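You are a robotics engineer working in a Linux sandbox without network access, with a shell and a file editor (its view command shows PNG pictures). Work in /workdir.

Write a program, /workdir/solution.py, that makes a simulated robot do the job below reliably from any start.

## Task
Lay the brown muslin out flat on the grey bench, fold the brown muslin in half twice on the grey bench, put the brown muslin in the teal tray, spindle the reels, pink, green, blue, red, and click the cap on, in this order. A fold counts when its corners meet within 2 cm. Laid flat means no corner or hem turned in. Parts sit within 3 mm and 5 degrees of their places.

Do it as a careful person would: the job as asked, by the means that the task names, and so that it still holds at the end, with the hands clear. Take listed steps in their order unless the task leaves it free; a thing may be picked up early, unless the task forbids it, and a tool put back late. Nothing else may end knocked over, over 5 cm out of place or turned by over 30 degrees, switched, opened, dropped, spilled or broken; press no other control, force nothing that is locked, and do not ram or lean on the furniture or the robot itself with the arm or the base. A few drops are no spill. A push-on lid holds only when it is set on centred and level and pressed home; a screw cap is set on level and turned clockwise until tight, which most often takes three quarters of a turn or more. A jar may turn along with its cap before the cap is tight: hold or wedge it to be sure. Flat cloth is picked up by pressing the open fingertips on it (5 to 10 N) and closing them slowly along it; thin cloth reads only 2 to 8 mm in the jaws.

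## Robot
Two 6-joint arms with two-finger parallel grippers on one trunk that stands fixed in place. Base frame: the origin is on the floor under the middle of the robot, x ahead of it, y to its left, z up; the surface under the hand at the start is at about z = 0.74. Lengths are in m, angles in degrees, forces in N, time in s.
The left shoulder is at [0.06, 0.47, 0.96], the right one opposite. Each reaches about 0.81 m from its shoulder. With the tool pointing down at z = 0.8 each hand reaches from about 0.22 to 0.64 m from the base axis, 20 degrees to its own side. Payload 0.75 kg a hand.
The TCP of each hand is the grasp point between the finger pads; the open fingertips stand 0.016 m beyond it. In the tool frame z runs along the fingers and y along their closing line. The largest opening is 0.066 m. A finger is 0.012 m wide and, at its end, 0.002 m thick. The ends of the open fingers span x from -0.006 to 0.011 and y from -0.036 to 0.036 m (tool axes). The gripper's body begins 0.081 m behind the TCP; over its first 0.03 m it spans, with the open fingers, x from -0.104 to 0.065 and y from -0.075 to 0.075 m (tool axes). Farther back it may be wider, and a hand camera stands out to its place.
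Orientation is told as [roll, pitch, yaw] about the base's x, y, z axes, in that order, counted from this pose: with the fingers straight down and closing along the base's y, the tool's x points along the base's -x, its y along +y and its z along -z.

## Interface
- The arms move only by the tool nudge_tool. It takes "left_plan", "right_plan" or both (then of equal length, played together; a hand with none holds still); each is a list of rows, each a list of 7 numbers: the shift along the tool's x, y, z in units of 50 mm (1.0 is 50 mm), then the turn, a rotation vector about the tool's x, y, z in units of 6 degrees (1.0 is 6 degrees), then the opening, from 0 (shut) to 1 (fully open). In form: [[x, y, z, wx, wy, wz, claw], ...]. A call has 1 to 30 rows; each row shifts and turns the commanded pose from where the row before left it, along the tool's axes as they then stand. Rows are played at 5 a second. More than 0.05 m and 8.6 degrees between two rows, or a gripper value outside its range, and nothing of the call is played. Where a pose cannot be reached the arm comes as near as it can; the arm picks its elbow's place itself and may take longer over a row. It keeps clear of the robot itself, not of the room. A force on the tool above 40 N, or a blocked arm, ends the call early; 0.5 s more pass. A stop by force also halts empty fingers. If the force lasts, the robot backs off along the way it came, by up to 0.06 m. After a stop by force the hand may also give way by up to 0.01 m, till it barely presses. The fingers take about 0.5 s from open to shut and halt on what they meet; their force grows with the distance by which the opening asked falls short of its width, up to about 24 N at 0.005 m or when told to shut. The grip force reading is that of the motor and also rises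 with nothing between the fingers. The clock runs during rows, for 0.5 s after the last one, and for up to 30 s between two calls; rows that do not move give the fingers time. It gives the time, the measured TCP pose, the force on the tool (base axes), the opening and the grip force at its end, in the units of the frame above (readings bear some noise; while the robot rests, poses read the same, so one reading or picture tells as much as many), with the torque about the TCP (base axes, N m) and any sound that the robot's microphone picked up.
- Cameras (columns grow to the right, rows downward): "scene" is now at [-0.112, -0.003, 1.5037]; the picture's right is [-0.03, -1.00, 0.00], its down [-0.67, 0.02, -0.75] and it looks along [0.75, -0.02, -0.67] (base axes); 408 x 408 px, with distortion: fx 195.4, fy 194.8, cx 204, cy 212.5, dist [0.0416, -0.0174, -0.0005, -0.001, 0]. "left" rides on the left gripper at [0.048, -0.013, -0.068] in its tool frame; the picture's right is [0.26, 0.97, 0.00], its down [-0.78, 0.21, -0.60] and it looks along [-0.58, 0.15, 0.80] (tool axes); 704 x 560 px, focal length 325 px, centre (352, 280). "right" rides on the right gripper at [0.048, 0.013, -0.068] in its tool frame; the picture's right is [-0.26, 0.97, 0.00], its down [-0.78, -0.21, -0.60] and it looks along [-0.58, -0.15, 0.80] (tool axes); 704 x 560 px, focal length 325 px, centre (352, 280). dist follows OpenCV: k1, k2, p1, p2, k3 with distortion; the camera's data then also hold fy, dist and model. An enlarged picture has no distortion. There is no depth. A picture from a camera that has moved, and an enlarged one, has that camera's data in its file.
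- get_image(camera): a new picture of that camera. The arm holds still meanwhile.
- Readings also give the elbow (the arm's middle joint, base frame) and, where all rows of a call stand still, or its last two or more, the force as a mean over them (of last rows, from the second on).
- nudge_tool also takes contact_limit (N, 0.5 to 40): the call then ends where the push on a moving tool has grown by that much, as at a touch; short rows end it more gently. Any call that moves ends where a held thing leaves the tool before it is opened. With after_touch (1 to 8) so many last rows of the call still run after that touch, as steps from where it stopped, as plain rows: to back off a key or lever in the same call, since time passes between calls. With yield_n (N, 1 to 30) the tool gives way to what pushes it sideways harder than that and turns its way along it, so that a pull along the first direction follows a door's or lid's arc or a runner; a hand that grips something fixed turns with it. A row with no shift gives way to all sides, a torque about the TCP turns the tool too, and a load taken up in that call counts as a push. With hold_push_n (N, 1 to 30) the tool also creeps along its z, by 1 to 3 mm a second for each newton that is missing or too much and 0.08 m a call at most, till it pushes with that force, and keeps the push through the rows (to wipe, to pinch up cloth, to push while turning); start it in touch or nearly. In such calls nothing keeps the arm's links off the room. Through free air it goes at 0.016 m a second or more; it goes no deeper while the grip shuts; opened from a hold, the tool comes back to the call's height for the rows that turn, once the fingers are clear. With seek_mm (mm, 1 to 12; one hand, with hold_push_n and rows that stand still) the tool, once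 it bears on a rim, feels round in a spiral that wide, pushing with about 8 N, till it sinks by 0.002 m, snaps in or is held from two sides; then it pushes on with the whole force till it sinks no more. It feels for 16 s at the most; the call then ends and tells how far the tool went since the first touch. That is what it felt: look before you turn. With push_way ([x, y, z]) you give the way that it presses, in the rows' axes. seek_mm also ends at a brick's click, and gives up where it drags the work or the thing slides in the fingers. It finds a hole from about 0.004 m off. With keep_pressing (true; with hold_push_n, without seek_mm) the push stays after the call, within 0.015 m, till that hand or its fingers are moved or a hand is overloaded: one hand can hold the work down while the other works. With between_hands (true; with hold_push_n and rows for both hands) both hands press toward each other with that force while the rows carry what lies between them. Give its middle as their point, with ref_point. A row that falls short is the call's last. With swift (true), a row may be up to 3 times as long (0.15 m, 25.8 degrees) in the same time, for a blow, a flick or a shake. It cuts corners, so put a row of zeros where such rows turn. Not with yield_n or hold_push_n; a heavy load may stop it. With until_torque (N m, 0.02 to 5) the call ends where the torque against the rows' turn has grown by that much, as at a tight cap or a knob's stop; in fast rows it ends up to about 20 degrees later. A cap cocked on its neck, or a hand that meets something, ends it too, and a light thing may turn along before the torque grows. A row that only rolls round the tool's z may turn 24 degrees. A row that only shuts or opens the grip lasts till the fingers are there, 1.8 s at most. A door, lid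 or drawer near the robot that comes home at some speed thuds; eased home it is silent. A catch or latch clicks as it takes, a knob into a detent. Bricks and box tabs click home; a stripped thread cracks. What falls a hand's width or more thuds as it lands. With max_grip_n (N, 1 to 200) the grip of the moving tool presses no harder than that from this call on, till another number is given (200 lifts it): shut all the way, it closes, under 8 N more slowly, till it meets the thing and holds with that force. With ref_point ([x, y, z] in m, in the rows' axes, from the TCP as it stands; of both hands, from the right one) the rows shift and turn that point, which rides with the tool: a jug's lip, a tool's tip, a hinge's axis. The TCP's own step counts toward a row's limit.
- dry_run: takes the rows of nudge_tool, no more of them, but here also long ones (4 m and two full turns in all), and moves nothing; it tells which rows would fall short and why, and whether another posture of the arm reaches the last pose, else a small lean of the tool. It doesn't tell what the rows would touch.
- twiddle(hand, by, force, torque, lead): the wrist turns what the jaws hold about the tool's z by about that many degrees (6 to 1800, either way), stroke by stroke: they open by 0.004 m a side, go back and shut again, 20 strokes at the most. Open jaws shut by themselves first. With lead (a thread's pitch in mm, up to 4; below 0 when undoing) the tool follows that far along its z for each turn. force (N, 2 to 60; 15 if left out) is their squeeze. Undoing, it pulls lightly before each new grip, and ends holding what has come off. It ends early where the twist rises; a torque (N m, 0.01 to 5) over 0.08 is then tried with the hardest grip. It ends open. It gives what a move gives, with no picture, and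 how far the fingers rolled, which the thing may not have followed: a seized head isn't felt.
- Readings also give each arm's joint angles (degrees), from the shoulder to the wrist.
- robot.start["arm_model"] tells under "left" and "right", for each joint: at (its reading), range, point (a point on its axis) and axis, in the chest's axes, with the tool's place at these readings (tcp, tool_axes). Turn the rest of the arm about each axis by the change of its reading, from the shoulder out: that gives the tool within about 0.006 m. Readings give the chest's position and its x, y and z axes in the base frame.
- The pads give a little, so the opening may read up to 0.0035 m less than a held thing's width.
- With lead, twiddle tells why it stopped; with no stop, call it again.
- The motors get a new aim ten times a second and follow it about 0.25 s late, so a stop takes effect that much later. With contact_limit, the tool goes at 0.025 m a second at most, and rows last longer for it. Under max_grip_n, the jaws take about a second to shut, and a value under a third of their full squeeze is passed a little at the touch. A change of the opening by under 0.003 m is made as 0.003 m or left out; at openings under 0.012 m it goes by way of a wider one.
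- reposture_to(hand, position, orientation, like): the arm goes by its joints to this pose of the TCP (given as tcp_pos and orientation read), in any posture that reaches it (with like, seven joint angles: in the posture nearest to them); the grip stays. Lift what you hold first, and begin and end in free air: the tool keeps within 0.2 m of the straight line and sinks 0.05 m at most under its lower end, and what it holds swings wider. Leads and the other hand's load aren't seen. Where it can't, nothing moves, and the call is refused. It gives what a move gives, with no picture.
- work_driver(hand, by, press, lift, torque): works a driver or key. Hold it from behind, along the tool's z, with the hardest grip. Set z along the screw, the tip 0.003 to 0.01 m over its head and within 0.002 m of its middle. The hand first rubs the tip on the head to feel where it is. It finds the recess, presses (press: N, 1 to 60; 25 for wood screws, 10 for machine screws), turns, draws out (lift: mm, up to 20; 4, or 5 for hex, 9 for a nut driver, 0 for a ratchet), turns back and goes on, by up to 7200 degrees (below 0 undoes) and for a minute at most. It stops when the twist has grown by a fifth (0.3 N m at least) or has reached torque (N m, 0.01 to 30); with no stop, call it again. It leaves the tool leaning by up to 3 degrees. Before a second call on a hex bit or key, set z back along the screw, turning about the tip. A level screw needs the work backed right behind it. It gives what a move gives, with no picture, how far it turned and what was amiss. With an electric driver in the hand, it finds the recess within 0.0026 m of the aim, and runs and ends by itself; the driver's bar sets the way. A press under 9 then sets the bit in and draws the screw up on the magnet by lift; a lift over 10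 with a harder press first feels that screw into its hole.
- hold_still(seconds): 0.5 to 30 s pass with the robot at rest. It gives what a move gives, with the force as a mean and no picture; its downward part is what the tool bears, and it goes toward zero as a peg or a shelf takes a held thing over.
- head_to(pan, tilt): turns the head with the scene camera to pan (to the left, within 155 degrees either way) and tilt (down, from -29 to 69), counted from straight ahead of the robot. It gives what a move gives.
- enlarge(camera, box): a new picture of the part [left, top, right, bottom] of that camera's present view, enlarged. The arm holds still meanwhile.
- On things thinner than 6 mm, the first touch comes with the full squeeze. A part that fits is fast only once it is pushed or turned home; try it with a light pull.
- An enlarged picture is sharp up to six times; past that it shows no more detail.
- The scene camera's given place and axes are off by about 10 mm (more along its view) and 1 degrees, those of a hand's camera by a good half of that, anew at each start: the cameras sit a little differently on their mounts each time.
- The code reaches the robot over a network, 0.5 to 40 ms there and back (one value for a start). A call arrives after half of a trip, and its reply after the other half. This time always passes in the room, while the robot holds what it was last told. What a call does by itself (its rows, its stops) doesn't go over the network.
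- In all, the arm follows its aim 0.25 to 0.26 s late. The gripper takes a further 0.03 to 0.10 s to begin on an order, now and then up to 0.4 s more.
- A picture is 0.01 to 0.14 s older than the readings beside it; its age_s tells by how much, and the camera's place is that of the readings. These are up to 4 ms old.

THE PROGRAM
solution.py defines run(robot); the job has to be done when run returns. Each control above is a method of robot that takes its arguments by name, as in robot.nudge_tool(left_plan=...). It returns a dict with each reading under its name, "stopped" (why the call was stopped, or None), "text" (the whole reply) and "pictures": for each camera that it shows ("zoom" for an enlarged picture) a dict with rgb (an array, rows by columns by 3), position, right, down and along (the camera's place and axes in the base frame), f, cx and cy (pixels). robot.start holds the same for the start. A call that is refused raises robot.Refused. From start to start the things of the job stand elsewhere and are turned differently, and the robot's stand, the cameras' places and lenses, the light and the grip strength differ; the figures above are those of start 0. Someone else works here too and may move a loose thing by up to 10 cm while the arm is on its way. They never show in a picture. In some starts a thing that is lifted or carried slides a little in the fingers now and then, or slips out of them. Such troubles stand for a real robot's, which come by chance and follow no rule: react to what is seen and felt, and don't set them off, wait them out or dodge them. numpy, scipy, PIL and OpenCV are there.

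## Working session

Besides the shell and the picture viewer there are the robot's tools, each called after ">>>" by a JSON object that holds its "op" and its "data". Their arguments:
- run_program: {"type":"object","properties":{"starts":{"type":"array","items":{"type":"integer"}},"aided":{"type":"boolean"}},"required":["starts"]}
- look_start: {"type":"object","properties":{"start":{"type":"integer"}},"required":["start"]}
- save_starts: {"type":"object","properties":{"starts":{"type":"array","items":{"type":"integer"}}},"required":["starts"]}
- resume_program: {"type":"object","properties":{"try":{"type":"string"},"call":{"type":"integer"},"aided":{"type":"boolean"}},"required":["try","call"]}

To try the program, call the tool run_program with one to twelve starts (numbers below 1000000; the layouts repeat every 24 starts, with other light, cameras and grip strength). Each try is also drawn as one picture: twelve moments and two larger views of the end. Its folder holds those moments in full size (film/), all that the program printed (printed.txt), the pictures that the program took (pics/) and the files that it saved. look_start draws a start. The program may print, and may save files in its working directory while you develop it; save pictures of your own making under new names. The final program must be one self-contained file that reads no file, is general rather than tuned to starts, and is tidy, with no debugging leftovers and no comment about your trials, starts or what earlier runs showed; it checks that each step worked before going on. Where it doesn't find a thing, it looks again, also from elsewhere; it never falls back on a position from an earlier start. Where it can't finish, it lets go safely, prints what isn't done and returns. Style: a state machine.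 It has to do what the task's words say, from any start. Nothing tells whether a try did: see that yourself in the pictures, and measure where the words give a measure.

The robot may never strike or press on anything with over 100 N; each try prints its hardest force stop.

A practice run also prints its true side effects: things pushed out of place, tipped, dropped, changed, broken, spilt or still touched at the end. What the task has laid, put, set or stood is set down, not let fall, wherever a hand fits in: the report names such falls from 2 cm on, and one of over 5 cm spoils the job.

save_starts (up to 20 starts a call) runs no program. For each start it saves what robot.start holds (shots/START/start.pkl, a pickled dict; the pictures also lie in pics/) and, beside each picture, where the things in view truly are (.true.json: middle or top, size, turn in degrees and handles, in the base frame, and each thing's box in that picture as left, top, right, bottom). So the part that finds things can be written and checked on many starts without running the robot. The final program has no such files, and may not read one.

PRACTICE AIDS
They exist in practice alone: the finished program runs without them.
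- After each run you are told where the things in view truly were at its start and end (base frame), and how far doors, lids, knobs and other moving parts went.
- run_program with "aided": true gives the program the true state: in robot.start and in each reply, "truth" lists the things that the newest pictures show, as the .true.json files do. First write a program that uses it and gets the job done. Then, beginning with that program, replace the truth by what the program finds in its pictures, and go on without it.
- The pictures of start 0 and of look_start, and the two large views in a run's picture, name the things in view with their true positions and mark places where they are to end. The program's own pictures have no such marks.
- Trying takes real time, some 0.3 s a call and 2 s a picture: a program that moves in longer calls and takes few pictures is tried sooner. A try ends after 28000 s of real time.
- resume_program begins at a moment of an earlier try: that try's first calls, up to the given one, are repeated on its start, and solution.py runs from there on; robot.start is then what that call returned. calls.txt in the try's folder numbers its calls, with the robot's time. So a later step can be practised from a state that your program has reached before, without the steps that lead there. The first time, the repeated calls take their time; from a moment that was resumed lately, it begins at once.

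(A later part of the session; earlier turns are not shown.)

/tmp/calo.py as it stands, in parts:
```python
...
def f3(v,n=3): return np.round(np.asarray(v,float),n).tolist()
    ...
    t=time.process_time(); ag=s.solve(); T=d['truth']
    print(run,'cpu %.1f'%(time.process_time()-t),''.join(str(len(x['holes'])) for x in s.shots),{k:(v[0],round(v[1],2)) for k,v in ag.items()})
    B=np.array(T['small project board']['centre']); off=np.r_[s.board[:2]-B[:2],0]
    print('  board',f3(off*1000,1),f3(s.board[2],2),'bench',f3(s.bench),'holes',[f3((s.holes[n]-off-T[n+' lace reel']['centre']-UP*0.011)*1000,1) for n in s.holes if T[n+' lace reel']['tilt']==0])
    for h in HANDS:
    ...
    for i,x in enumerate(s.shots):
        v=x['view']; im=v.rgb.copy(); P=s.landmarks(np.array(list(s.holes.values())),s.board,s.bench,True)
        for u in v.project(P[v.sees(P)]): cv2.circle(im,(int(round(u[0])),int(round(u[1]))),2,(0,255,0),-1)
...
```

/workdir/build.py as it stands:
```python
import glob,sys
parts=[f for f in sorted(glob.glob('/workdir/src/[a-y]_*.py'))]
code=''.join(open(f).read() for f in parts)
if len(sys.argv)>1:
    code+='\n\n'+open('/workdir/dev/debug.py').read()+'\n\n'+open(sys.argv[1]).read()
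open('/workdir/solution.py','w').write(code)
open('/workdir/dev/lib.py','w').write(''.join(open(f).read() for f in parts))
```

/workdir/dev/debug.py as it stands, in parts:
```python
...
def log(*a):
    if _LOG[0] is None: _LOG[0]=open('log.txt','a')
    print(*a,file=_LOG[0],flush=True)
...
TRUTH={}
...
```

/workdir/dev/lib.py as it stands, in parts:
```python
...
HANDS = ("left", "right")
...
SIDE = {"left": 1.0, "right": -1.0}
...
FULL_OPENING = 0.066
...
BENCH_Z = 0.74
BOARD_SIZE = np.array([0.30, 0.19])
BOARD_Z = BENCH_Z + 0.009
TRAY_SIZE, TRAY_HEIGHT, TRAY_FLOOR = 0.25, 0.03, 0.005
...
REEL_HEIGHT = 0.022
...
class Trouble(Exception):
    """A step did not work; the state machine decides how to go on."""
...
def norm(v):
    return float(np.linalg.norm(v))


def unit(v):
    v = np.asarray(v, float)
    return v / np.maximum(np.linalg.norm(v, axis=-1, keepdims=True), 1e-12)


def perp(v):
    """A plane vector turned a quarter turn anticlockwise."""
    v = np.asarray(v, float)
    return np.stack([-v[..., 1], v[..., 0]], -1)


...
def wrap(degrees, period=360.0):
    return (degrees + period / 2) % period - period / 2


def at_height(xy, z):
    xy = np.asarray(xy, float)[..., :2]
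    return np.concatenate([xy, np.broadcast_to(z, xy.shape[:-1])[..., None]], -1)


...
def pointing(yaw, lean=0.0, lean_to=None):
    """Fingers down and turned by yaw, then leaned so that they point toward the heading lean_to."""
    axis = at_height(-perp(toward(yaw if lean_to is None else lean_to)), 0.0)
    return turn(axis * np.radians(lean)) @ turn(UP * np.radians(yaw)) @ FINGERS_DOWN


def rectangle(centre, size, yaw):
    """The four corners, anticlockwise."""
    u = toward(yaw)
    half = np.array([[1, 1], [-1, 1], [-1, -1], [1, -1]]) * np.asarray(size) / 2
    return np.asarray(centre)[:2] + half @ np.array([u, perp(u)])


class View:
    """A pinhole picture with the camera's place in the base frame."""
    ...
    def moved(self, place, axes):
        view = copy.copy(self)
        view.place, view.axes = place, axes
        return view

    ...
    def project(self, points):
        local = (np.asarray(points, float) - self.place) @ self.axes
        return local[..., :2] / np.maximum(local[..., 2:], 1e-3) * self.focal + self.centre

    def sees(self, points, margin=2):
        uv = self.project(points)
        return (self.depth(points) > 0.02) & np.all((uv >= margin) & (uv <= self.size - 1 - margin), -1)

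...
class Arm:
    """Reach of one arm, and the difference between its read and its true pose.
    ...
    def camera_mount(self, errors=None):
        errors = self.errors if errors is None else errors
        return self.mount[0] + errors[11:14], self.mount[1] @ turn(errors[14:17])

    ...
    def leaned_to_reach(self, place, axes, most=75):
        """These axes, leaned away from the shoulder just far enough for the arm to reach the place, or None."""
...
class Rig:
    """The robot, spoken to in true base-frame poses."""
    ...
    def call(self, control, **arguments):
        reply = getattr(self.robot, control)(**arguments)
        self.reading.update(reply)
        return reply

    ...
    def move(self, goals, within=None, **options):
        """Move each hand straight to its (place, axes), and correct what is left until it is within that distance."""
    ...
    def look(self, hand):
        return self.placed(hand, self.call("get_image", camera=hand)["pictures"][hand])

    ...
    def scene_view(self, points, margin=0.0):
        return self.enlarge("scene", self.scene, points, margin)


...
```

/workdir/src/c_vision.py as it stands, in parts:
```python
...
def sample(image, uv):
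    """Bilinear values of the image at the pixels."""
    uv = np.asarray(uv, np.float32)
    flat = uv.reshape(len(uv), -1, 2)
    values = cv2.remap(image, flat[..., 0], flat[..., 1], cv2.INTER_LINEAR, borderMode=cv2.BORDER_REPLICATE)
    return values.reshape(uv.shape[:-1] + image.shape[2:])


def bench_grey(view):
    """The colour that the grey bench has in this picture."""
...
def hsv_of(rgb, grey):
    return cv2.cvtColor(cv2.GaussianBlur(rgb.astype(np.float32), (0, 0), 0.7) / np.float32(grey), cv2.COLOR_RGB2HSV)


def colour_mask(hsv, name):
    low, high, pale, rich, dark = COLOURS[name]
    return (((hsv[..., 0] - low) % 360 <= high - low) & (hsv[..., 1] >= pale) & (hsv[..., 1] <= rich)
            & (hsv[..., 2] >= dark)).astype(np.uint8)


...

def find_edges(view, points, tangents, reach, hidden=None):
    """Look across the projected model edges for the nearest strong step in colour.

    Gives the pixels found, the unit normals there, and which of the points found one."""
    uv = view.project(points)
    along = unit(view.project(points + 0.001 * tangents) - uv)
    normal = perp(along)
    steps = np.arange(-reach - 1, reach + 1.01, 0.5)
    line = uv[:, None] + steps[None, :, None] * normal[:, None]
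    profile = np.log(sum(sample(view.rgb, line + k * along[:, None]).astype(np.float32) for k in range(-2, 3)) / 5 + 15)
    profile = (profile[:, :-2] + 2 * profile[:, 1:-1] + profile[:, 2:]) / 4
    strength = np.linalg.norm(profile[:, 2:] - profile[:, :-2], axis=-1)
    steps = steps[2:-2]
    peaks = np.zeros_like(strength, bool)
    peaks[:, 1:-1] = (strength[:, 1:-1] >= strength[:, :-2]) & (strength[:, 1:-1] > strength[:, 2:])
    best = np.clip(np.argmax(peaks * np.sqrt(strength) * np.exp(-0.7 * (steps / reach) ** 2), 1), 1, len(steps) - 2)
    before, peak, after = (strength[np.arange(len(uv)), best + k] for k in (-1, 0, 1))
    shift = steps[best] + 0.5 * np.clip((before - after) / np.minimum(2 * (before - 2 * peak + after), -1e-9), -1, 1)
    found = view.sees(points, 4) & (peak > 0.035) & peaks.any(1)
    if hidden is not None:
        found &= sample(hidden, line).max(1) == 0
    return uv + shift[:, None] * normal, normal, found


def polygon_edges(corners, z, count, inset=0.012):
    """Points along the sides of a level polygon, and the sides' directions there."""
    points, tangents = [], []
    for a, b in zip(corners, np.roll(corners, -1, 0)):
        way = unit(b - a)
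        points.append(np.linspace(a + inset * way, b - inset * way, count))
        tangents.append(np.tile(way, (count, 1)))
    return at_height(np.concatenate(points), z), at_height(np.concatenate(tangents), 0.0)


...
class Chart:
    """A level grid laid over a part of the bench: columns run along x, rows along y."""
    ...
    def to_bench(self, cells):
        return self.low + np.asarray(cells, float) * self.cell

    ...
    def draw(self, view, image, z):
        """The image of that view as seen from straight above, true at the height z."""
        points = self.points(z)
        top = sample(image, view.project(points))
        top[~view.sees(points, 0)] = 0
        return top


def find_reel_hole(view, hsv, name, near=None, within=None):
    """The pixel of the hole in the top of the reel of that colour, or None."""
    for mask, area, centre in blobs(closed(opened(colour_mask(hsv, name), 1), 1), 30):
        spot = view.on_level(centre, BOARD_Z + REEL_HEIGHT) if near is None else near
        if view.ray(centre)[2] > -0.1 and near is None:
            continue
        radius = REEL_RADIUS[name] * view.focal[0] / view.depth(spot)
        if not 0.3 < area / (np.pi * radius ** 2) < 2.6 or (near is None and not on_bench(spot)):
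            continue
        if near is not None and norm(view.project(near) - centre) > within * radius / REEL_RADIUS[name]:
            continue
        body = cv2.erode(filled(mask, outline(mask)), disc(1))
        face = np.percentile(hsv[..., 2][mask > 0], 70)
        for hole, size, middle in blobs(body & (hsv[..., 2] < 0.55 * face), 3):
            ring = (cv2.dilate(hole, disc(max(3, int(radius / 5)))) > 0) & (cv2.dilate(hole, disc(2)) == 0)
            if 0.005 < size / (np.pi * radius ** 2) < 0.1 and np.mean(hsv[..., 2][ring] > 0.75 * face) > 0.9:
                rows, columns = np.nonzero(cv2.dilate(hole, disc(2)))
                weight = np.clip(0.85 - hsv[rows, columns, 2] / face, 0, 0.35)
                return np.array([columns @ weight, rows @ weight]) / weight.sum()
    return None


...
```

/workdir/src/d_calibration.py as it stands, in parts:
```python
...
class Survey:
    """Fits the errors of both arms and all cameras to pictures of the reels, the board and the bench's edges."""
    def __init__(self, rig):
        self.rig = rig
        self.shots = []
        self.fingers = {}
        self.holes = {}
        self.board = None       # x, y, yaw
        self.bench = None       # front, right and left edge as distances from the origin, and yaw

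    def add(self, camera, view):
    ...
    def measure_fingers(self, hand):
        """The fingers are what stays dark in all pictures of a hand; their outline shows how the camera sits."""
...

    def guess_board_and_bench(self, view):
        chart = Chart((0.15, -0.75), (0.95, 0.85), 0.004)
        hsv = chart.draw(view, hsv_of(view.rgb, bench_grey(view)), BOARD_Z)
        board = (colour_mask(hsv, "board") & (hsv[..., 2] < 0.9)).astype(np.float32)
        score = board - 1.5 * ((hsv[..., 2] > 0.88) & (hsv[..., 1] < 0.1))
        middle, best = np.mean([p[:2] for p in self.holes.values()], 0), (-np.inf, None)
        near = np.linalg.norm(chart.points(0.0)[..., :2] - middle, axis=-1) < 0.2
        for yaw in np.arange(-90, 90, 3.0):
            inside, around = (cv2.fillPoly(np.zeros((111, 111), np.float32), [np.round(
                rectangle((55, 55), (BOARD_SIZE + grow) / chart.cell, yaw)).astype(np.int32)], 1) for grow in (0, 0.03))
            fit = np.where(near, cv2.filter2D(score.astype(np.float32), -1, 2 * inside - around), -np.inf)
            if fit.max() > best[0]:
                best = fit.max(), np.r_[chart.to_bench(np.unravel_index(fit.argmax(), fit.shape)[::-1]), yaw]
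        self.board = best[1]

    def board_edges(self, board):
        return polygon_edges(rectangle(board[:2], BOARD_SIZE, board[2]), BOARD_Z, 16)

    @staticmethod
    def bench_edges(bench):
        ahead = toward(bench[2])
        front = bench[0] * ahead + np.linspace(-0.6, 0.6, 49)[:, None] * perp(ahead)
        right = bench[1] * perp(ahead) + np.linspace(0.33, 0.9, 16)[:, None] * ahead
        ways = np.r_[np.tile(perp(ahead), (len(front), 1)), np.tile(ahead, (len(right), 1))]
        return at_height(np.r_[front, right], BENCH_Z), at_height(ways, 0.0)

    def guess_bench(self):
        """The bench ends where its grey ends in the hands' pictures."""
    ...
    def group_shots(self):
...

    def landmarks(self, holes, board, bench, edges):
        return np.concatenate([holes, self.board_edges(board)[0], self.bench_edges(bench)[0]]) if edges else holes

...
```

View /workdir/view/a.png

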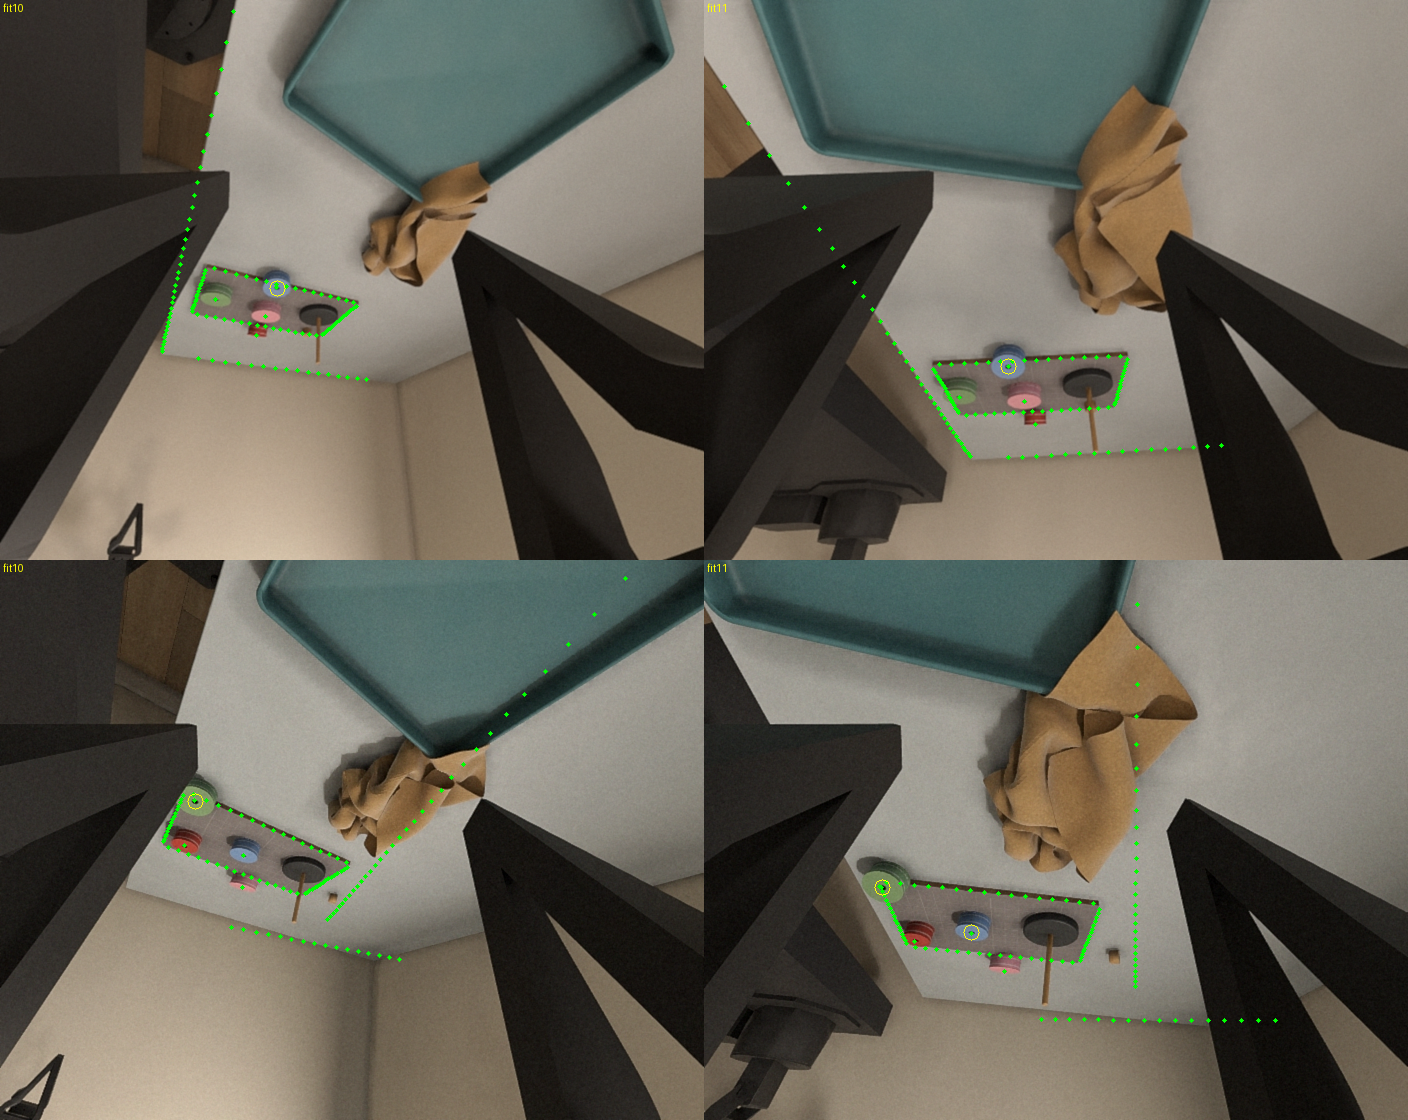

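```bash
cd /workdir; python - <<'E'
import re
s=open('src/c_vision.py').read()
old=s[s.index('def find_edges'):s.index('def polygon_edges')]
new='''def find_edges(view, points, tangents, reach, hidden=None, image=None, falling=None):
    """Look across the projected model edges for the nearest strong step in colour.

    Where falling is set, only a step down toward the tangent's right (seen from above) counts.
    Gives the pixels found, the unit normals there, and which of the points found one."""
    image = np.log(view.rgb.astype(np.float32) + 15) if image is None else image[..., None]
    uv = view.project(points)
    along = unit(view.project(points + 0.001 * tangents) - uv)
    normal = perp(along)
    steps = np.arange(-reach - 1, reach + 1.01, 0.5)
    line = uv[:, None] + steps[None, :, None] * normal[:, None]
    profile = sum(sample(image, line + k * along[:, None]) for k in range(-2, 3)) / 5
    profile = (profile[:, :-2] + 2 * profile[:, 1:-1] + profile[:, 2:]) / 4
    change = profile[:, 2:] - profile[:, :-2]
    strength = np.linalg.norm(change, axis=-1)
    steps = steps[2:-2]
    peaks = np.zeros_like(strength, bool)
    peaks[:, 1:-1] = (strength[:, 1:-1] >= strength[:, :-2]) & (strength[:, 1:-1] > strength[:, 2:])
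    if falling is not None:
        peaks &= (change.sum(-1) < 0) | ~falling[:, None]
    best = np.clip(np.argmax(peaks * np.sqrt(strength) * np.exp(-0.7 * (steps / reach) ** 2), 1), 1, len(steps) - 2)
    before, peak, after = (strength[np.arange(len(uv)), best + k] for k in (-1, 0, 1))
    shift = steps[best] + 0.5 * np.clip((before - after) / np.minimum(2 * (before - 2 * peak + after), -1e-9), -1, 1)
    pixels = uv + shift[:, None] * normal
    found = view.sees(points, 4) & (peak > 0.035) & peaks.any(1)
    if hidden is not None:
        found &= sample(hidden, pixels[:, None] + [[-3], [0], [3]] * normal[:, None]).max(1) == 0
    return pixels, normal, found


def faces(view, points, tangents):
    """Whether the camera stands on the outer side of these edges, which run anticlockwise."""
    return np.sum((points - view.place)[:, :2] * perp(tangents[:, :2]), 1) > 0


def tealness(view):
    levels = np.log(view.rgb.astype(np.float32) + 15)
    return 2 * (levels[..., 1] + levels[..., 2]) - 4 * levels[..., 0]


'''
s=s.replace(old,new)
s=s.replace('''def find_reel_hole(''','''def best_rectangle(chart, score, size, yaws, allowed=True):
    """Middle and yaw of the rectangle of that size that gathers the most score inside and the least around it."""
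    best, half = (-np.inf, None), int(np.ceil((norm(size) / 2 + 0.03) / chart.cell))
    for yaw in yaws:
        inside, around = (cv2.fillPoly(np.zeros((2 * half + 1,) * 2, np.float32), [np.round(
            rectangle((half, half), (size + grow) / chart.cell, yaw)).astype(np.int32)], 1) for grow in (0, 0.03))
        fit = np.where(allowed, cv2.filter2D(np.float32(score), -1, 2 * inside - around, borderType=0), -np.inf)
        if fit.max() > best[0]:
            best = fit.max(), np.r_[chart.to_bench(np.unravel_index(fit.argmax(), fit.shape)[::-1]), yaw]
    return best[1]


def guess_tray(view):
    """Middle and yaw of the tray, roughly."""
    chart = Chart((0.15, -0.2), (0.9, 0.8), 0.004)
    hsv = chart.draw(view, hsv_of(view.rgb, bench_grey(view)), BENCH_Z + TRAY_HEIGHT)
    teal = colour_mask(hsv, "teal")
    if teal.sum() * chart.cell ** 2 < 0.15 * TRAY_SIZE ** 2:
        raise Trouble("the tray is not in sight")
    grey = (hsv[..., 2] > 0.6) & (hsv[..., 1] < 0.1)
    return best_rectangle(chart, teal - 1.0 * grey, np.full(2, TRAY_SIZE), np.arange(-45, 45, 2.0))


def tray_edges(tray):
    return polygon_edges(rectangle(tray[:2], np.full(2, TRAY_SIZE), tray[2]), BENCH_Z + TRAY_HEIGHT, 10, 0.025)


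def find_reel_hole(''')
open('src/c_vision.py','w').write(s)

s=open('src/d_calibration.py').read()
s=s.replace('''        self.bench = None       # front, right and left edge as distances from the origin, and yaw
''','''        self.tray = None        # x, y, yaw
        self.bench = None       # front and right edge as distances from the origin, and yaw
''')
old=s[s.index('    def guess_board_and_bench'):s.index('    @staticmethod')]
new='''    def guess_board(self, view):
        chart = Chart((0.15, -0.75), (0.95, 0.85), 0.004)
        hsv = chart.draw(view, hsv_of(view.rgb, bench_grey(view)), BOARD_Z)
        score = (colour_mask(hsv, "board") & (hsv[..., 2] < 0.9)) - 1.5 * ((hsv[..., 2] > 0.88) & (hsv[..., 1] < 0.1))
        middle = np.mean([p[:2] for p in self.holes.values()], 0)
        near = np.linalg.norm(chart.points(0.0)[..., :2] - middle, axis=-1) < 0.2
        return best_rectangle(chart, score, BOARD_SIZE, np.arange(-90, 90, 3.0), near)

    @staticmethod
    def board_edges(board):
        return polygon_edges(rectangle(board[:2], BOARD_SIZE, board[2]), BOARD_Z, 16)

'''
s=s.replace(old,new)
old=s[s.index('    def landmarks'):]
new='''    def landmarks(self, holes, board, tray, bench):
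        return np.concatenate([holes, self.board_edges(board)[0], tray_edges(tray)[0], self.bench_edges(bench)[0]])

    def sightings(self, shot, reaches):
        """Landmark numbers, pixels and measuring directions in one shot; edges are sought within their reaches."""
        names, view = list(self.holes), shot["view"]
        rows = [([names.index(name)], [uv], [1.5 * way])
                for (name, uv), way in itertools.product(shot["holes"].items(), np.eye(2))]
        first = len(names)
        for thing, (points, tangents) in (("board", self.board_edges(self.board)), ("tray", tray_edges(self.tray)),
                                          ("bench", self.bench_edges(self.bench))):
            if thing in reaches:
                outside = faces(view, points, tangents)
                uv, across, found = find_edges(
                    view, points, tangents, reaches[thing], shot["hidden"], tealness(view) if thing == "tray" else None,
                    {"board": outside, "tray": ~outside, "bench": None}[thing])
                if thing == "tray":
                    found &= ~outside
                if thing == "bench" and shot["camera"] == "scene":
                    found &= np.abs(tangents[:, 0]) > 0.5
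                rows.append((first + np.nonzero(found)[0], uv[found], across[found]))
            first += len(points)
        return [np.concatenate([row[k] for row in rows] or [np.zeros((0,) + (2,) * (k > 0))]) for k in range(3)]

    def adjust(self, scale, reaches):
        """One round of the fit, tolerant of misses beyond scale (pixels); tells each camera's share of close ones."""
        names, rig = list(self.holes), self.rig
        seen = [self.sightings(shot, reaches) for shot in self.shots]
        index = np.repeat(np.arange(len(seen)), [len(s[0]) for s in seen])
        mark, pixel, normal = (np.concatenate(part) for part in zip(*seen))
        focal, centre = (np.array([getattr(s["view"], key) for s in self.shots])[index] for key in ("focal", "centre"))
        parts = [rig.arms["left"].errors, rig.arms["right"].errors, rig.scene_error,
                 np.ravel([self.holes[n] for n in names]), self.board, self.tray, self.bench]
        cuts = np.cumsum([len(p) for p in parts])[:-1]
        start = np.concatenate(parts)
        spread = np.r_[Arm.ERROR_SPREAD, Arm.ERROR_SPREAD, [0.012] * 3, np.radians([1.2] * 3),
                       [0.1, 0.1, 0.003] * len(names), [0.1, 0.1, 20] * 3]
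        prior = np.where(np.arange(len(start)) < cuts[2], 0.0, start)
        prior[cuts[2] + 2:cuts[3]:3] = BOARD_Z + REEL_HEIGHT - 0.002

        def residuals(x):
            left, right, scene, holes, *outlines = np.split(x, cuts)
            errors = {"left": left, "right": right, "scene": scene}
            places, axes = self.cameras(errors)
            marks = self.landmarks(holes.reshape(-1, 3), *outlines)
            local = np.einsum("ni,nij->nj", marks[mark.astype(int)] - places[index], axes[index])
            misses = [np.sum((local[:, :2] / local[:, 2:] * focal + centre - pixel) * normal, 1) / scale]
            for hand, (view, points, uv, across) in self.fingers.items():
                mounted = view.moved(*rig.arms[hand].camera_mount(errors[hand]))
                misses.append(np.sum((mounted.project(points) - uv) * across, 1) / 0.5)
            misses = np.concatenate(misses)
            return np.r_[np.sign(misses) * np.sqrt(np.log1p(misses ** 2)), (x - prior) / spread]

        fit = least_squares(residuals, start, x_scale=spread, max_nfev=12)
        self.fit = fit
        left, right, rig.scene_error, holes, self.board, self.tray, self.bench = np.split(fit.x, cuts)
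        rig.arms["left"].errors, rig.arms["right"].errors = left, right
        self.holes = dict(zip(names, holes.reshape(-1, 3)))
        for shot, place, axes in zip(self.shots, *self.cameras({"left": left, "right": right, "scene": rig.scene_error})):
            shot["view"] = shot["view"].moved(place, axes)
        close = np.abs(fit.fun[:len(index)]) < 1.2
        cameras = np.array([s["camera"] for s in self.shots])[index]
        return {camera: float(close[cameras == camera].sum() / max((cameras == camera).sum(), 100))
                for camera in self.groups}

    def solve(self):
        """Fit everything, from coarse to fine; tells for each camera what share of its measurements agree."""
        for hand in HANDS:
            self.measure_fingers(hand)
        self.group_shots()
        self.board, self.tray, self.bench = np.zeros((3, 3))
        self.adjust(6.0, {})
        self.board, self.tray = self.guess_board(self.shots[0]["view"]), guess_tray(self.shots[0]["view"])
        self.adjust(4.0, {"tray": 45})
        self.adjust(1.5, {"tray": 20, "board": 10})
        self.adjust(0.8, {"tray": 8, "board": 5})
        self.guess_bench()
        self.adjust(0.6, {"tray": 4, "board": 3, "bench": 6})
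        return self.adjust(0.4, {"tray": 3, "board": 2, "bench": 2})
'''
s=s.replace(old,new)
open('src/d_calibration.py','w').write(s)
E
cat > dev/t_cal.py <<'E'
PARK={h:(np.array([0.27,0.5*SIDE[h],1.1]),pointing(0,10)) for h in HANDS}
SURVEY_VIEWS={'right':[('reels',-0.10,-0.06,0.25,10,12),('reels',0.02,-0.08,0.22,55,8),('reels',0.1,-0.02,0.2,100,0),('reels',-0.03,0.0,0.17,-10,0),
    ('reels',-0.07,0.13,0.2,-50,5),('reels',0.06,0.16,0.17,-70,5),('reels',0.0,0.25,0.2,-75,15),('tray',-0.08,-0.22,0.2,60,15),('reels',-0.1,0.05,0.3,0,20)],
  'left':[('tray',-0.12,0.17,0.22,-45,10),('tray',0.04,0.19,0.18,-100,5),('tray',-0.14,0.0,0.2,5,0),('tray',-0.1,-0.15,0.17,45,10),('tray',0.03,-0.2,0.17,75,0),
    ('reels',0.04,0.24,0.17,-100,0),('reels',-0.08,0.17,0.15,-55,5),('reels',-0.1,0.13,0.18,-10,0),('tray',-0.08,0.08,0.3,-30,25)]}
def survey(rig):
    rig.call('head_to',pan=0,tilt=48)
    rig.move(PARK,opening={h:FULL_OPENING for h in HANDS})
    rig.scene=View(rig.call('get_image',camera='scene')['pictures']['scene'])
    s=Survey(rig)
    s.add('scene',rig.scene_view(at_height([[0.25,-0.55],[0.25,0.55],[0.9,0]],BENCH_Z)))
    mid={'reels':np.mean(list(s.holes.values()),0),'tray':at_height(guess_tray(s.shots[0]['view']),BENCH_Z+TRAY_HEIGHT)}
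    s.add('scene',rig.scene_view(mid['reels']+[0.04,0,0],0.2))
    s.add('scene',rig.scene_view(mid['tray'],0.2))
    for h in ('right','left'):
        for thing,dx,dy,dz,yaw,lean in SURVEY_VIEWS[h]:
            p=mid[thing]+[dx,dy,dz]; R=rig.arms[h].leaned_to_reach(p,pointing(yaw,lean))
            if R is None: log('unreachable',h,thing,dx,dy,p); continue
            rig.move({h:(p,R)}); s.add(h,rig.look(h))
        rig.move({h:PARK[h]})
    return s
def run(robot):
    rig=Rig(robot); s=survey(rig)
    rig.robot=None; rig.reading.pop('pictures',None)
    pickle.dump(dict(start=robot.start,reading=rig.reading,shots=[dict(x,view=x['view'].__dict__) for x in s.shots],holes=s.holes,truth=TRUTH),open('survey.pkl','wb'))
E
python - <<'E'
s=open('/tmp/calo.py').read()
s=s.replace("{k:(v[0],round(v[1],2)) for k,v in ag.items()}","{k:round(v,2) for k,v in ag.items()}").replace("s.board,s.bench,True)","s.board,s.tray,s.bench)")
s=s.replace("'bench',f3(s.bench)","'tray',f3((s.tray[:2]-off[:2]-T['teal tray']['centre'][:2])*1000,1),f3(wrap(s.tray[2]-s.board[2]-T['teal tray']['yaw'],90),1),'bench',f3(s.bench)")
open('/workdir/dev/calo.py','w').write(s)
E
python build.py dev/t_cal.py; export OMP_NUM_THREADS=1; python dev/calo.py runs/008_*
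```

```text
runs/008_start12 cpu 4.7 44443423311123222 {'left': 0.96, 'right': 0.93, 'scene': 0.93}
  board [-1.3, -1.4, 0.0] -0.05 tray [-1.5, 1.3] -0.0 bench [0.229, -0.626, 0.087] holes [[-0.2, -0.1, 0.4], [-0.4, -0.2, 0.2]]
   left [0.85, 0.12, -0.44, -2.49, 1.49, 2.82] [0.4, 0.9, 1.1] [-0.33, 0.12] [7.0, 8.9, -0.2] [0.51, 0.5, 0.03]
   right [0.35, -0.13, 0.22, -1.35, -0.06, -4.34] [-1.6, -0.7, -0.7] [0.06, -0.08] [-0.4, -0.5, 7.2] [0.44, 0.41, 0.35]
   scene [7.7, -2.4, -17.6] [-0.1, 0.95, -0.33]
runs/008_start15 cpu 5.6 34433332310013132 {'left': 0.92, 'right': 0.89, 'scene': 0.86}
  board [7.9, -2.6, 0.0] -0.3 tray [-0.6, 0.2] -0.3 bench [0.289, -0.675, -0.209] holes [[-0.5, -0.0, 0.6], [0.1, 0.1, 0.6]]
   left [0.67, 0.05, -0.51, -2.7, -2.07, -2.13] [0.2, 1.4, -0.9] [0.02, -0.08] [0.4, 2.0, -4.0] [-0.36, -0.19, 0.92]
   right [-1.21, 0.37, -0.2, 2.69, -1.06, -6.66] [1.7, -2.3, -0.7] [0.26, -0.32] [-4.9, -3.0, 3.8] [0.28, -0.7, 0.6]
   scene [-11.7, 5.4, 8.5] [-0.08, -0.44, 0.04]
runs/008_start2 cpu 5.3 44433423321213223 {'left': 0.86, 'right': 0.88, 'scene': 0.91}
  board [5.2, 4.0, 0.0] 0.41 tray [-4.5, 0.2] -0.1 bench [0.576, -0.834, 16.338] holes [[-0.4, -0.2, 0.4], [0.0, -1.0, 0.0]]
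   left [0.11, -0.39, -0.13, 0.84, 0.75, -2.14] [2.3, 0.4, 0.5] [0.17, 0.57] [-8.0, 4.5, 14.5] [-0.59, -0.01, -0.1]
   right [-0.39, -0.16, -0.21, 1.61, -1.46, -0.43] [-1.0, 1.4, -1.2] [0.04, 0.15] [-11.0, -5.4, 7.6] [-0.37, 0.23, 0.09]
   scene [-7.0, -9.7, 20.0] [-0.48, 0.94, 1.5]
runs/008_start3 cpu 5.7 23343323431113222 {'left': 0.67, 'right': 0.9, 'scene': 0.93}
  board [6.1, -16.0, 0.0] -1.78 tray [15.3, 0.4] -0.0 bench [0.243, -0.627, -1.635] holes [[1.2, 3.6, 0.7], [0.2, 0.5, 0.7]]
   left [-0.65, -0.83, -0.64, 1.21, -2.42, 4.8] [-5.4, 4.7, 12.5] [-0.44, -0.63] [-17.3, 19.7, 30.7] [1.9, -1.16, 1.56]
   right [-1.55, -0.31, 0.1, -0.6, 1.18, 0.96] [2.9, -5.1, 0.7] [0.04, 0.33] [-7.8, -2.4, -0.2] [0.47, 0.93, -0.14]
   scene [14.8, 0.5, -0.8] [0.43, -0.49, -1.68]
runs/008_start4 cpu 5.0 44333422330112043 {'left': 0.92, 'right': 0.93, 'scene': 0.89}
  board [3.8, -6.3, 0.0] -0.68 tray [5.0, 0.5] -0.2 bench [0.287, -0.675, -0.588] holes [[-0.8, -0.6, 0.4], [0.7, 0.3, 0.8], [-0.4, 0.5, 0.4]]
   left [-0.56, 0.23, -0.36, 0.54, -2.49, -5.89] [0.7, -1.8, 5.1] [-0.0, 0.37] [-1.8, 3.8, -4.2] [0.23, -0.06, 0.61]
   right [1.51, -0.28, -0.35, -6.73, -0.24, -2.77] [-0.3, 2.8, -0.5] [-0.49, 0.42] [-4.0, -2.5, 5.7] [0.41, -0.2, 0.3]
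   scene [-0.9, -5.8, -0.4] [-0.21, 0.39, -0.73]
runs/008_start7 cpu 5.7 34324432441233342 {'left': 0.65, 'right': 0.84, 'scene': 0.95}
  board [9.1, -13.0, 0.0] -1.27 tray [7.0, -6.1] -0.1 bench [0.295, -0.679, -1.128] holes [[-1.6, 0.3, 0.5], [-0.9, -3.0, 0.6]]
   left [-0.82, -0.38, 0.09, -0.62, -0.3, -0.25] [-5.2, 0.7, 15.6] [-0.71, -0.12] [-19.9, 15.3, 33.9] [1.55, -0.03, -0.85]
   right [-0.93, -0.5, 0.1, -1.71, -1.01, -3.85] [0.1, -1.3, 1.6] [-0.27, 0.48] [4.0, 0.3, -12.0] [-0.46, -0.19, -0.54]
   scene [30.9, 2.9, -2.6] [0.66, 0.36, -0.69]
```

>>> {"op": "run_program", "data": {"starts": [2,4,7,9,12,22], "aided": true}}

```text
start 2: the program ran to its end; ended at 68 s after 45 calls; force stops 0; side effects: none; picture: runs/009_start2/film.png
truly, at the start (base frame, m): brown muslin middle [0.5, 0.065, 0.762], its own corners [[0.459, 0.047, 0.741], [0.488, -0.045, 0.751], [0.482, 0.107, 0.779], [0.511, 0.212, 0.774]], 21% lying open; grey bench top [0.63, 0.085, 0.74], turned -90.0 degrees; tray top [0.396, 0.291, 0.745], turned -95.0 degrees; pink lace reel middle [0.44, -0.332, 0.757], turned -127.0 degrees; green lace reel middle [0.287, -0.113, 0.757], turned -53.0 degrees; blue lace reel middle [0.394, -0.2, 0.76], turned -176.0 degrees; red lace reel middle [0.303, -0.245, 0.76], turned 113.0 degrees; wooden end cap middle [0.625, -0.27, 0.751], turned -59.0 degrees; small project board middle [0.42, -0.22, 0.744], turned -90.0 degrees; reel spindle middle [0.51, -0.195, 0.805], turned -90.0 degrees; teal tray middle [0.396, 0.291, 0.755], turned -95.0 degrees
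truly, at the end (base frame, m): brown muslin middle [0.5, 0.065, 0.762], its own corners [[0.459, 0.047, 0.741], [0.488, -0.045, 0.751], [0.482, 0.107, 0.779], [0.511, 0.212, 0.774]], 21% lying open; grey bench top [0.63, 0.085, 0.74], turned -90.0 degrees; tray top [0.396, 0.291, 0.745], turned -95.0 degrees; pink lace reel middle [0.44, -0.332, 0.757], turned -127.0 degrees; green lace reel middle [0.287, -0.113, 0.757], turned -53.0 degrees; blue lace reel middle [0.394, -0.2, 0.76], turned -176.0 degrees; red lace reel middle [0.303, -0.245, 0.76], turned 113.0 degrees; teal tray middle [0.396, 0.291, 0.755], turned -95.0 degrees

start 4: the program ran to its end; ended at 67 s after 45 calls; force stops 0; side effects: none; picture: runs/009_start4/film.png
truly, at the start (base frame, m): brown muslin middle [0.516, -0.039, 0.762], its own corners [[0.48, -0.024, 0.741], [0.483, -0.151, 0.745], [0.507, 0.025, 0.781], [0.584, 0.088, 0.741]], 19% lying open; grey bench top [0.68, 0.035, 0.74], turned -90.0 degrees; tray top [0.472, 0.279, 0.745], turned -68.0 degrees; pink lace reel middle [0.507, -0.347, 0.76], turned 81.0 degrees; green lace reel middle [0.311, -0.229, 0.758], turned -123.0 degrees; blue lace reel middle [0.453, -0.206, 0.76], turned -100.0 degrees; red lace reel middle [0.422, -0.308, 0.76], turned -35.0 degrees; wooden end cap middle [0.588, -0.315, 0.757], turned -99.0 degrees; small project board middle [0.47, -0.27, 0.744], turned -90.0 degrees; reel spindle middle [0.56, -0.245, 0.805], turned -90.0 degrees; teal tray middle [0.472, 0.279, 0.755], turned -68.0 degrees
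truly, at the end (base frame, m): brown muslin middle [0.516, -0.039, 0.762], its own corners [[0.48, -0.024, 0.741], [0.483, -0.151, 0.745], [0.507, 0.025, 0.781], [0.584, 0.088, 0.741]], 19% lying open; grey bench top [0.68, 0.035, 0.74], turned -90.0 degrees; tray top [0.472, 0.279, 0.745], turned -68.0 degrees; pink lace reel middle [0.507, -0.347, 0.76], turned 81.0 degrees; green lace reel middle [0.311, -0.229, 0.758], turned -123.0 degrees; blue lace reel middle [0.453, -0.206, 0.76], turned -100.0 degrees; red lace reel middle [0.422, -0.308, 0.76], turned -35.0 degrees; wooden end cap middle [0.588, -0.315, 0.757], turned -99.0 degrees

start 7: the program ran to its end; ended at 67 s after 45 calls; force stops 0; side effects: none; picture: runs/009_start7/film.png
truly, at the start (base frame, m): brown muslin middle [0.558, -0.026, 0.764], its own corners [[0.521, -0.032, 0.741], [0.589, -0.116, 0.747], [0.533, 0.034, 0.784], [0.508, 0.091, 0.741]], 18% lying open; grey bench top [0.68, 0.035, 0.74], turned -90.0 degrees; tray top [0.477, 0.278, 0.745], turned -99.0 degrees; pink lace reel middle [0.453, -0.347, 0.76], turned 80.0 degrees; green lace reel middle [0.328, -0.155, 0.756], turned -33.0 degrees; blue lace reel middle [0.612, -0.324, 0.76], turned 91.0 degrees; red lace reel middle [0.31, -0.372, 0.757], turned 111.0 degrees; wooden end cap middle [0.449, -0.158, 0.748], turned -96.0 degrees; small project board middle [0.47, -0.27, 0.744], turned -90.0 degrees; reel spindle middle [0.56, -0.245, 0.805], turned -90.0 degrees; teal tray middle [0.477, 0.278, 0.755], turned -99.0 degrees
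truly, at the end (base frame, m): brown muslin middle [0.558, -0.026, 0.764], its own corners [[0.521, -0.032, 0.741], [0.589, -0.116, 0.747], [0.533, 0.034, 0.784], [0.508, 0.091, 0.741]], 18% lying open; grey bench top [0.68, 0.035, 0.74], turned -90.0 degrees; tray top [0.477, 0.278, 0.745], turned -99.0 degrees; pink lace reel middle [0.453, -0.347, 0.76], turned 80.0 degrees; green lace reel middle [0.328, -0.155, 0.756], turned -33.0 degrees; blue lace reel middle [0.612, -0.324, 0.76], turned 91.0 degrees; red lace reel middle [0.31, -0.372, 0.757], turned 111.0 degrees; wooden end cap middle [0.449, -0.158, 0.748], turned -96.0 degrees

start 9: the program ran to its end; ended at 67 s after 45 calls; force stops 0; side effects: none; picture: runs/009_start9/film.png
truly, at the start (base frame, m): brown muslin middle [0.5, 0.081, 0.765], its own corners [[0.458, 0.077, 0.741], [0.532, -0.008, 0.751], [0.49, 0.119, 0.781], [0.506, 0.221, 0.746]], 18% lying open; grey bench top [0.63, 0.085, 0.74], turned -90.0 degrees; tray top [0.446, 0.307, 0.745], turned -97.0 degrees; pink lace reel middle [0.39, -0.307, 0.76], turned -142.0 degrees; green lace reel middle [0.288, -0.169, 0.76], turned 26.0 degrees; blue lace reel middle [0.41, -0.12, 0.759], turned 139.0 degrees; red lace reel middle [0.294, -0.285, 0.76], turned -67.0 degrees; wooden end cap middle [0.352, -0.226, 0.757], turned 175.0 degrees; small project board middle [0.42, -0.22, 0.744], turned -90.0 degrees; reel spindle middle [0.51, -0.195, 0.805], turned -90.0 degrees; teal tray middle [0.446, 0.307, 0.755], turned -97.0 degrees
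truly, at the end (base frame, m): brown muslin middle [0.5, 0.081, 0.765], its own corners [[0.458, 0.077, 0.741], [0.532, -0.008, 0.751], [0.49, 0.119, 0.781], [0.506, 0.221, 0.746]], 18% lying open; grey bench top [0.63, 0.085, 0.74], turned -90.0 degrees; tray top [0.446, 0.307, 0.745], turned -97.0 degrees; pink lace reel middle [0.39, -0.307, 0.76], turned -142.0 degrees; green lace reel middle [0.288, -0.169, 0.76], turned 26.0 degrees; blue lace reel middle [0.41, -0.12, 0.759], turned 139.0 degrees; red lace reel middle [0.294, -0.285, 0.76], turned -67.0 degrees; wooden end cap middle [0.352, -0.226, 0.757], turned 175.0 degrees; small project board middle [0.42, -0.22, 0.744], turned -90.0 degrees; teal tray middle [0.446, 0.307, 0.755], turned -97.0 degrees

start 12: the program ran to its end; ended at 67 s after 45 calls; force stops 0; side effects: none; picture: runs/009_start12/film.png
truly, at the start (base frame, m): brown muslin middle [0.494, 0.033, 0.765], its own corners [[0.455, 0.028, 0.743], [0.511, -0.055, 0.751], [0.499, 0.109, 0.772], [0.479, 0.162, 0.741]], 17% lying open; grey bench top [0.63, 0.085, 0.74], turned -90.0 degrees; tray top [0.469, 0.299, 0.745], turned -88.0 degrees; pink lace reel middle [0.295, -0.105, 0.756], turned 167.0 degrees; green lace reel middle [0.37, -0.334, 0.756], turned 179.0 degrees; blue lace reel middle [0.344, -0.193, 0.76], turned -66.0 degrees; red lace reel middle [0.32, -0.268, 0.76], turned -90.0 degrees; wooden end cap middle [0.37, -0.09, 0.749], turned -159.0 degrees; small project board middle [0.42, -0.22, 0.744], turned -90.0 degrees; reel spindle middle [0.51, -0.195, 0.805], turned -90.0 degrees; teal tray middle [0.469, 0.299, 0.755], turned -88.0 degrees
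truly, at the end (base frame, m): brown muslin middle [0.494, 0.033, 0.765], its own corners [[0.455, 0.028, 0.743], [0.511, -0.055, 0.751], [0.499, 0.109, 0.772], [0.479, 0.162, 0.741]], 17% lying open; grey bench top [0.63, 0.085, 0.74], turned -90.0 degrees; tray top [0.469, 0.299, 0.745], turned -88.0 degrees; pink lace reel middle [0.295, -0.105, 0.756], turned 167.0 degrees; green lace reel middle [0.37, -0.334, 0.756], turned 179.0 degrees; blue lace reel middle [0.344, -0.193, 0.76], turned -66.0 degrees; red lace reel middle [0.32, -0.268, 0.76], turned -90.0 degrees

start 22: the program ran to its end; ended at 68 s after 45 calls; force stops 0; side effects: none; picture: runs/009_start22/film.png
truly, at the start (base frame, m): brown muslin middle [0.481, 0.001, 0.76], its own corners [[0.437, 0.002, 0.741], [0.477, -0.096, 0.748], [0.496, 0.067, 0.771], [0.513, 0.142, 0.741]], 20% lying open; grey bench top [0.63, 0.085, 0.74], turned -90.0 degrees; tray top [0.393, 0.35, 0.745], turned -90.0 degrees; pink lace reel middle [0.449, -0.295, 0.76], turned 63.0 degrees; green lace reel middle [0.289, -0.135, 0.76], turned 86.0 degrees; blue lace reel middle [0.412, -0.119, 0.759], turned -94.0 degrees; red lace reel middle [0.275, -0.245, 0.76], turned 149.0 degrees; small project board middle [0.42, -0.22, 0.744], turned -90.0 degrees; reel spindle middle [0.51, -0.195, 0.805], turned -90.0 degrees
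truly, at the end (base frame, m): brown muslin middle [0.481, 0.001, 0.76], its own corners [[0.437, 0.002, 0.741], [0.477, -0.096, 0.748], [0.496, 0.067, 0.771], [0.513, 0.142, 0.741]], 20% lying open; grey bench top [0.63, 0.085, 0.74], turned -90.0 degrees; tray top [0.393, 0.35, 0.745], turned -90.0 degrees; pink lace reel middle [0.449, -0.295, 0.76], turned 63.0 degrees; green lace reel middle [0.289, -0.135, 0.76], turned 86.0 degrees; blue lace reel middle [0.412, -0.119, 0.759], turned -94.0 degrees; red lace reel middle [0.275, -0.245, 0.76], turned 149.0 degrees; teal tray middle [0.393, 0.35, 0.755], turned -90.0 degrees
```

```bash
cd /workdir; export OMP_NUM_THREADS=1; cat runs/009_*/log.txt; python dev/calo.py runs/009_*; cat > /tmp/fing.py <<'E'
import sys,pickle,time,types; sys.path.insert(0,'/workdir/dev')
from lib import *
k=0
for run in sys.argv[1:]:
    d=pickle.load(open(run+'/survey.pkl','rb')); rig=Rig(types.SimpleNamespace(start=d['start'])); rig.reading=d['reading']
    s=Survey(rig); s.holes=d['holes']
    for x in d['shots']:
        v=View.__new__(View); v.__dict__=x['view']; x['view']=v; s.shots.append(x)
    for h in ('left',):
        s.measure_fingers(h); v,P,U,N=s.fingers[h]
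        im=np.clip(v.rgb*1.5,0,255).astype(np.uint8); m=v.moved(*rig.arms[h].camera_mount())
        for u in m.project(P): cv2.circle(im,(int(round(u[0])),int(round(u[1]))),1,(0,255,0),-1)
        for u in U: cv2.circle(im,(int(round(u[0])),int(round(u[1]))),1,(255,0,0),-1)
        cv2.imwrite(f'/tmp/f{k}.png',im[100:460,50:650,::-1]); k+=1
        print(run,h,np.round(rig.arms[h].errors[11:14]*1000,1),len(P))
E
python /tmp/fing.py runs/008_start3 runs/008_start7 runs/009_start7 runs/009_start2; ./m 2 400 /tmp/f[0-3].png
```

```text
   STOP 7 stopped in row 7 (right hand): the arm was blocked (upper arm on something outside); the commanded pose is now the measured one
   STOP 25 stopped in row 7 (right hand): the arm was blocked; the commanded pose is now the measured one
runs/009_start12 cpu 4.6 440441342303000003330 {'left': 0.91, 'right': 0.94, 'scene': 0.85}
  board [-1.3, -1.4, 0.0] -0.07 tray [-0.5, 0.9] -0.1 bench [0.229, -0.625, 0.051] holes [[-0.4, 0.1, 0.5], [-0.4, -0.0, 0.1]]
   left [0.78, 0.1, -0.69, -2.43, 1.65, 2.87] [0.5, 1.0, 1.9] [-0.14, 0.24] [7.1, 8.8, -0.3] [0.43, 0.58, 0.01]
   right [0.39, -0.08, 0.33, -1.35, -0.17, -4.31] [-1.4, -0.9, -0.3] [0.14, -0.11] [-0.4, -0.5, 7.3] [0.45, 0.41, 0.35]
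   scene [6.8, -1.5, -21.2] [-0.22, 0.79, -0.33]
runs/009_start2 cpu 4.9 130331333203010003300 {'left': 0.88, 'right': 0.94, 'scene': 0.85}
  board [5.7, 3.8, 0.0] 0.28 tray [-3.3, -0.3] -0.1 bench [0.235, -0.622, 0.345] holes [[-0.5, -0.0, 0.7], [-0.2, -0.4, 0.5]]
   left [0.15, -0.35, -0.12, 0.7, 0.62, -1.85] [2.2, 0.6, 1.7] [0.34, 0.28] [-8.8, 5.6, 15.2] [-0.37, -0.07, -0.29]
   right [-0.36, 0.08, -0.22, 1.59, -1.57, -0.34] [-0.8, 0.5, -0.1] [0.11, 0.06] [-11.1, -5.5, 7.5] [-0.33, 0.25, 0.1]
   scene [-6.9, -5.8, 15.2] [-0.72, 0.76, 1.36]
runs/009_start22 cpu 5.4 340332342403000002331 {'left': 0.92, 'right': 0.91, 'scene': 0.87}
  board [1.6, -2.5, 0.0] -0.22 tray [1.0, 1.0] 0.3 bench [0.232, -0.625, -0.134] holes [[-0.1, 0.3, 0.6], [-0.4, 0.5, 0.4], [-0.3, -0.3, 0.3]]
   left [0.02, 0.33, -0.25, -0.33, -0.29, 5.04] [0.3, -1.8, 2.7] [0.21, -0.24] [-1.2, 0.9, 3.0] [-0.3, 0.07, -0.47]
   right [1.03, -0.07, 0.03, -4.06, -0.1, 2.64] [0.1, 1.7, -0.4] [-0.12, 0.07] [-4.9, 3.8, 6.8] [0.14, -0.27, 0.11]
   scene [-0.9, 1.1, -2.5] [0.89, 0.13, -0.88]
runs/009_start4 cpu 5.1 140443433202000003310 {'left': 0.9, 'right': 0.93, 'scene': 0.8}
  board [4.3, -5.5, 0.0] -0.62 tray [4.1, 0.5] -0.4 bench [0.287, -0.676, -0.505] holes [[-0.8, -0.6, 0.5], [0.4, 0.3, 0.7], [-0.7, 0.5, 0.5]]
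   left [-0.37, -0.5, -0.5, 0.29, -1.93, -5.79] [0.7, -3.2, 0.1] [0.43, 0.39] [-1.6, 3.8, -4.1] [0.05, -0.04, 0.59]
   right [1.49, 0.08, -0.12, -6.68, -0.46, -2.93] [-0.5, 3.7, 0.1] [-0.3, 0.01] [-4.1, -2.4, 5.8] [0.42, -0.27, 0.27]
   scene [-0.4, -2.7, -2.4] [-0.43, 0.37, -0.7]
runs/009_start7 cpu 5.0 130231310103010002300 {'left': 0.85, 'right': 0.85, 'scene': 0.79}
  board [1.2, 0.1, 0.0] -0.02 tray [-1.0, 0.1] -0.1 bench [0.281, -0.673, 0.062] holes [[0.2, -0.1, 0.1], [0.3, 0.0, 0.6]]
   left [0.36, -0.28, 0.52, -1.17, -0.54, -0.95] [0.1, -0.9, 5.3] [0.43, 0.16] [-5.9, -3.9, 3.8] [0.24, -0.48, -0.28]
   right [0.58, -0.52, 0.08, -1.75, -0.98, -3.64] [-2.9, 0.3, 0.3] [-0.24, 0.45] [4.2, 0.2, -12.1] [-0.52, -0.12, -0.52]
   scene [16.8, 2.7, -5.1] [0.69, 0.27, 0.55]
runs/009_start9 cpu 5.5 240443344304010004321 {'left': 0.91, 'right': 0.91, 'scene': 0.81}
  board [0.5, -2.2, 0.0] -0.22 tray [1.7, 0.2] -0.5 bench [0.231, -0.626, -0.186] holes [[-0.3, 0.5, 0.5], [-0.6, 0.2, 0.3], [-0.5, -0.1, 0.3]]
   left [0.34, -0.34, 0.59, -1.48, -1.54, 0.53] [-0.8, -0.3, 1.9] [0.14, -0.01] [-3.6, -1.7, -1.1] [-0.3, -0.12, 0.13]
   right [0.49, 0.08, 0.08, -2.49, -0.89, 4.24] [-3.7, 0.7, 1.3] [-0.06, 0.14] [4.6, 1.8, -8.0] [-0.29, -0.06, -0.05]
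   scene [26.6, -2.5, -30.2] [0.24, -0.05, 0.49]
runs/008_start3 left [-17.1  18.1  31.4] 17
runs/008_start7 left [-19.5  12.7  34.2] 19
runs/009_start7 left [-6.1 -4.2  3.8] 48
runs/009_start2 left [-8.9  5.4 15.2] 48
```

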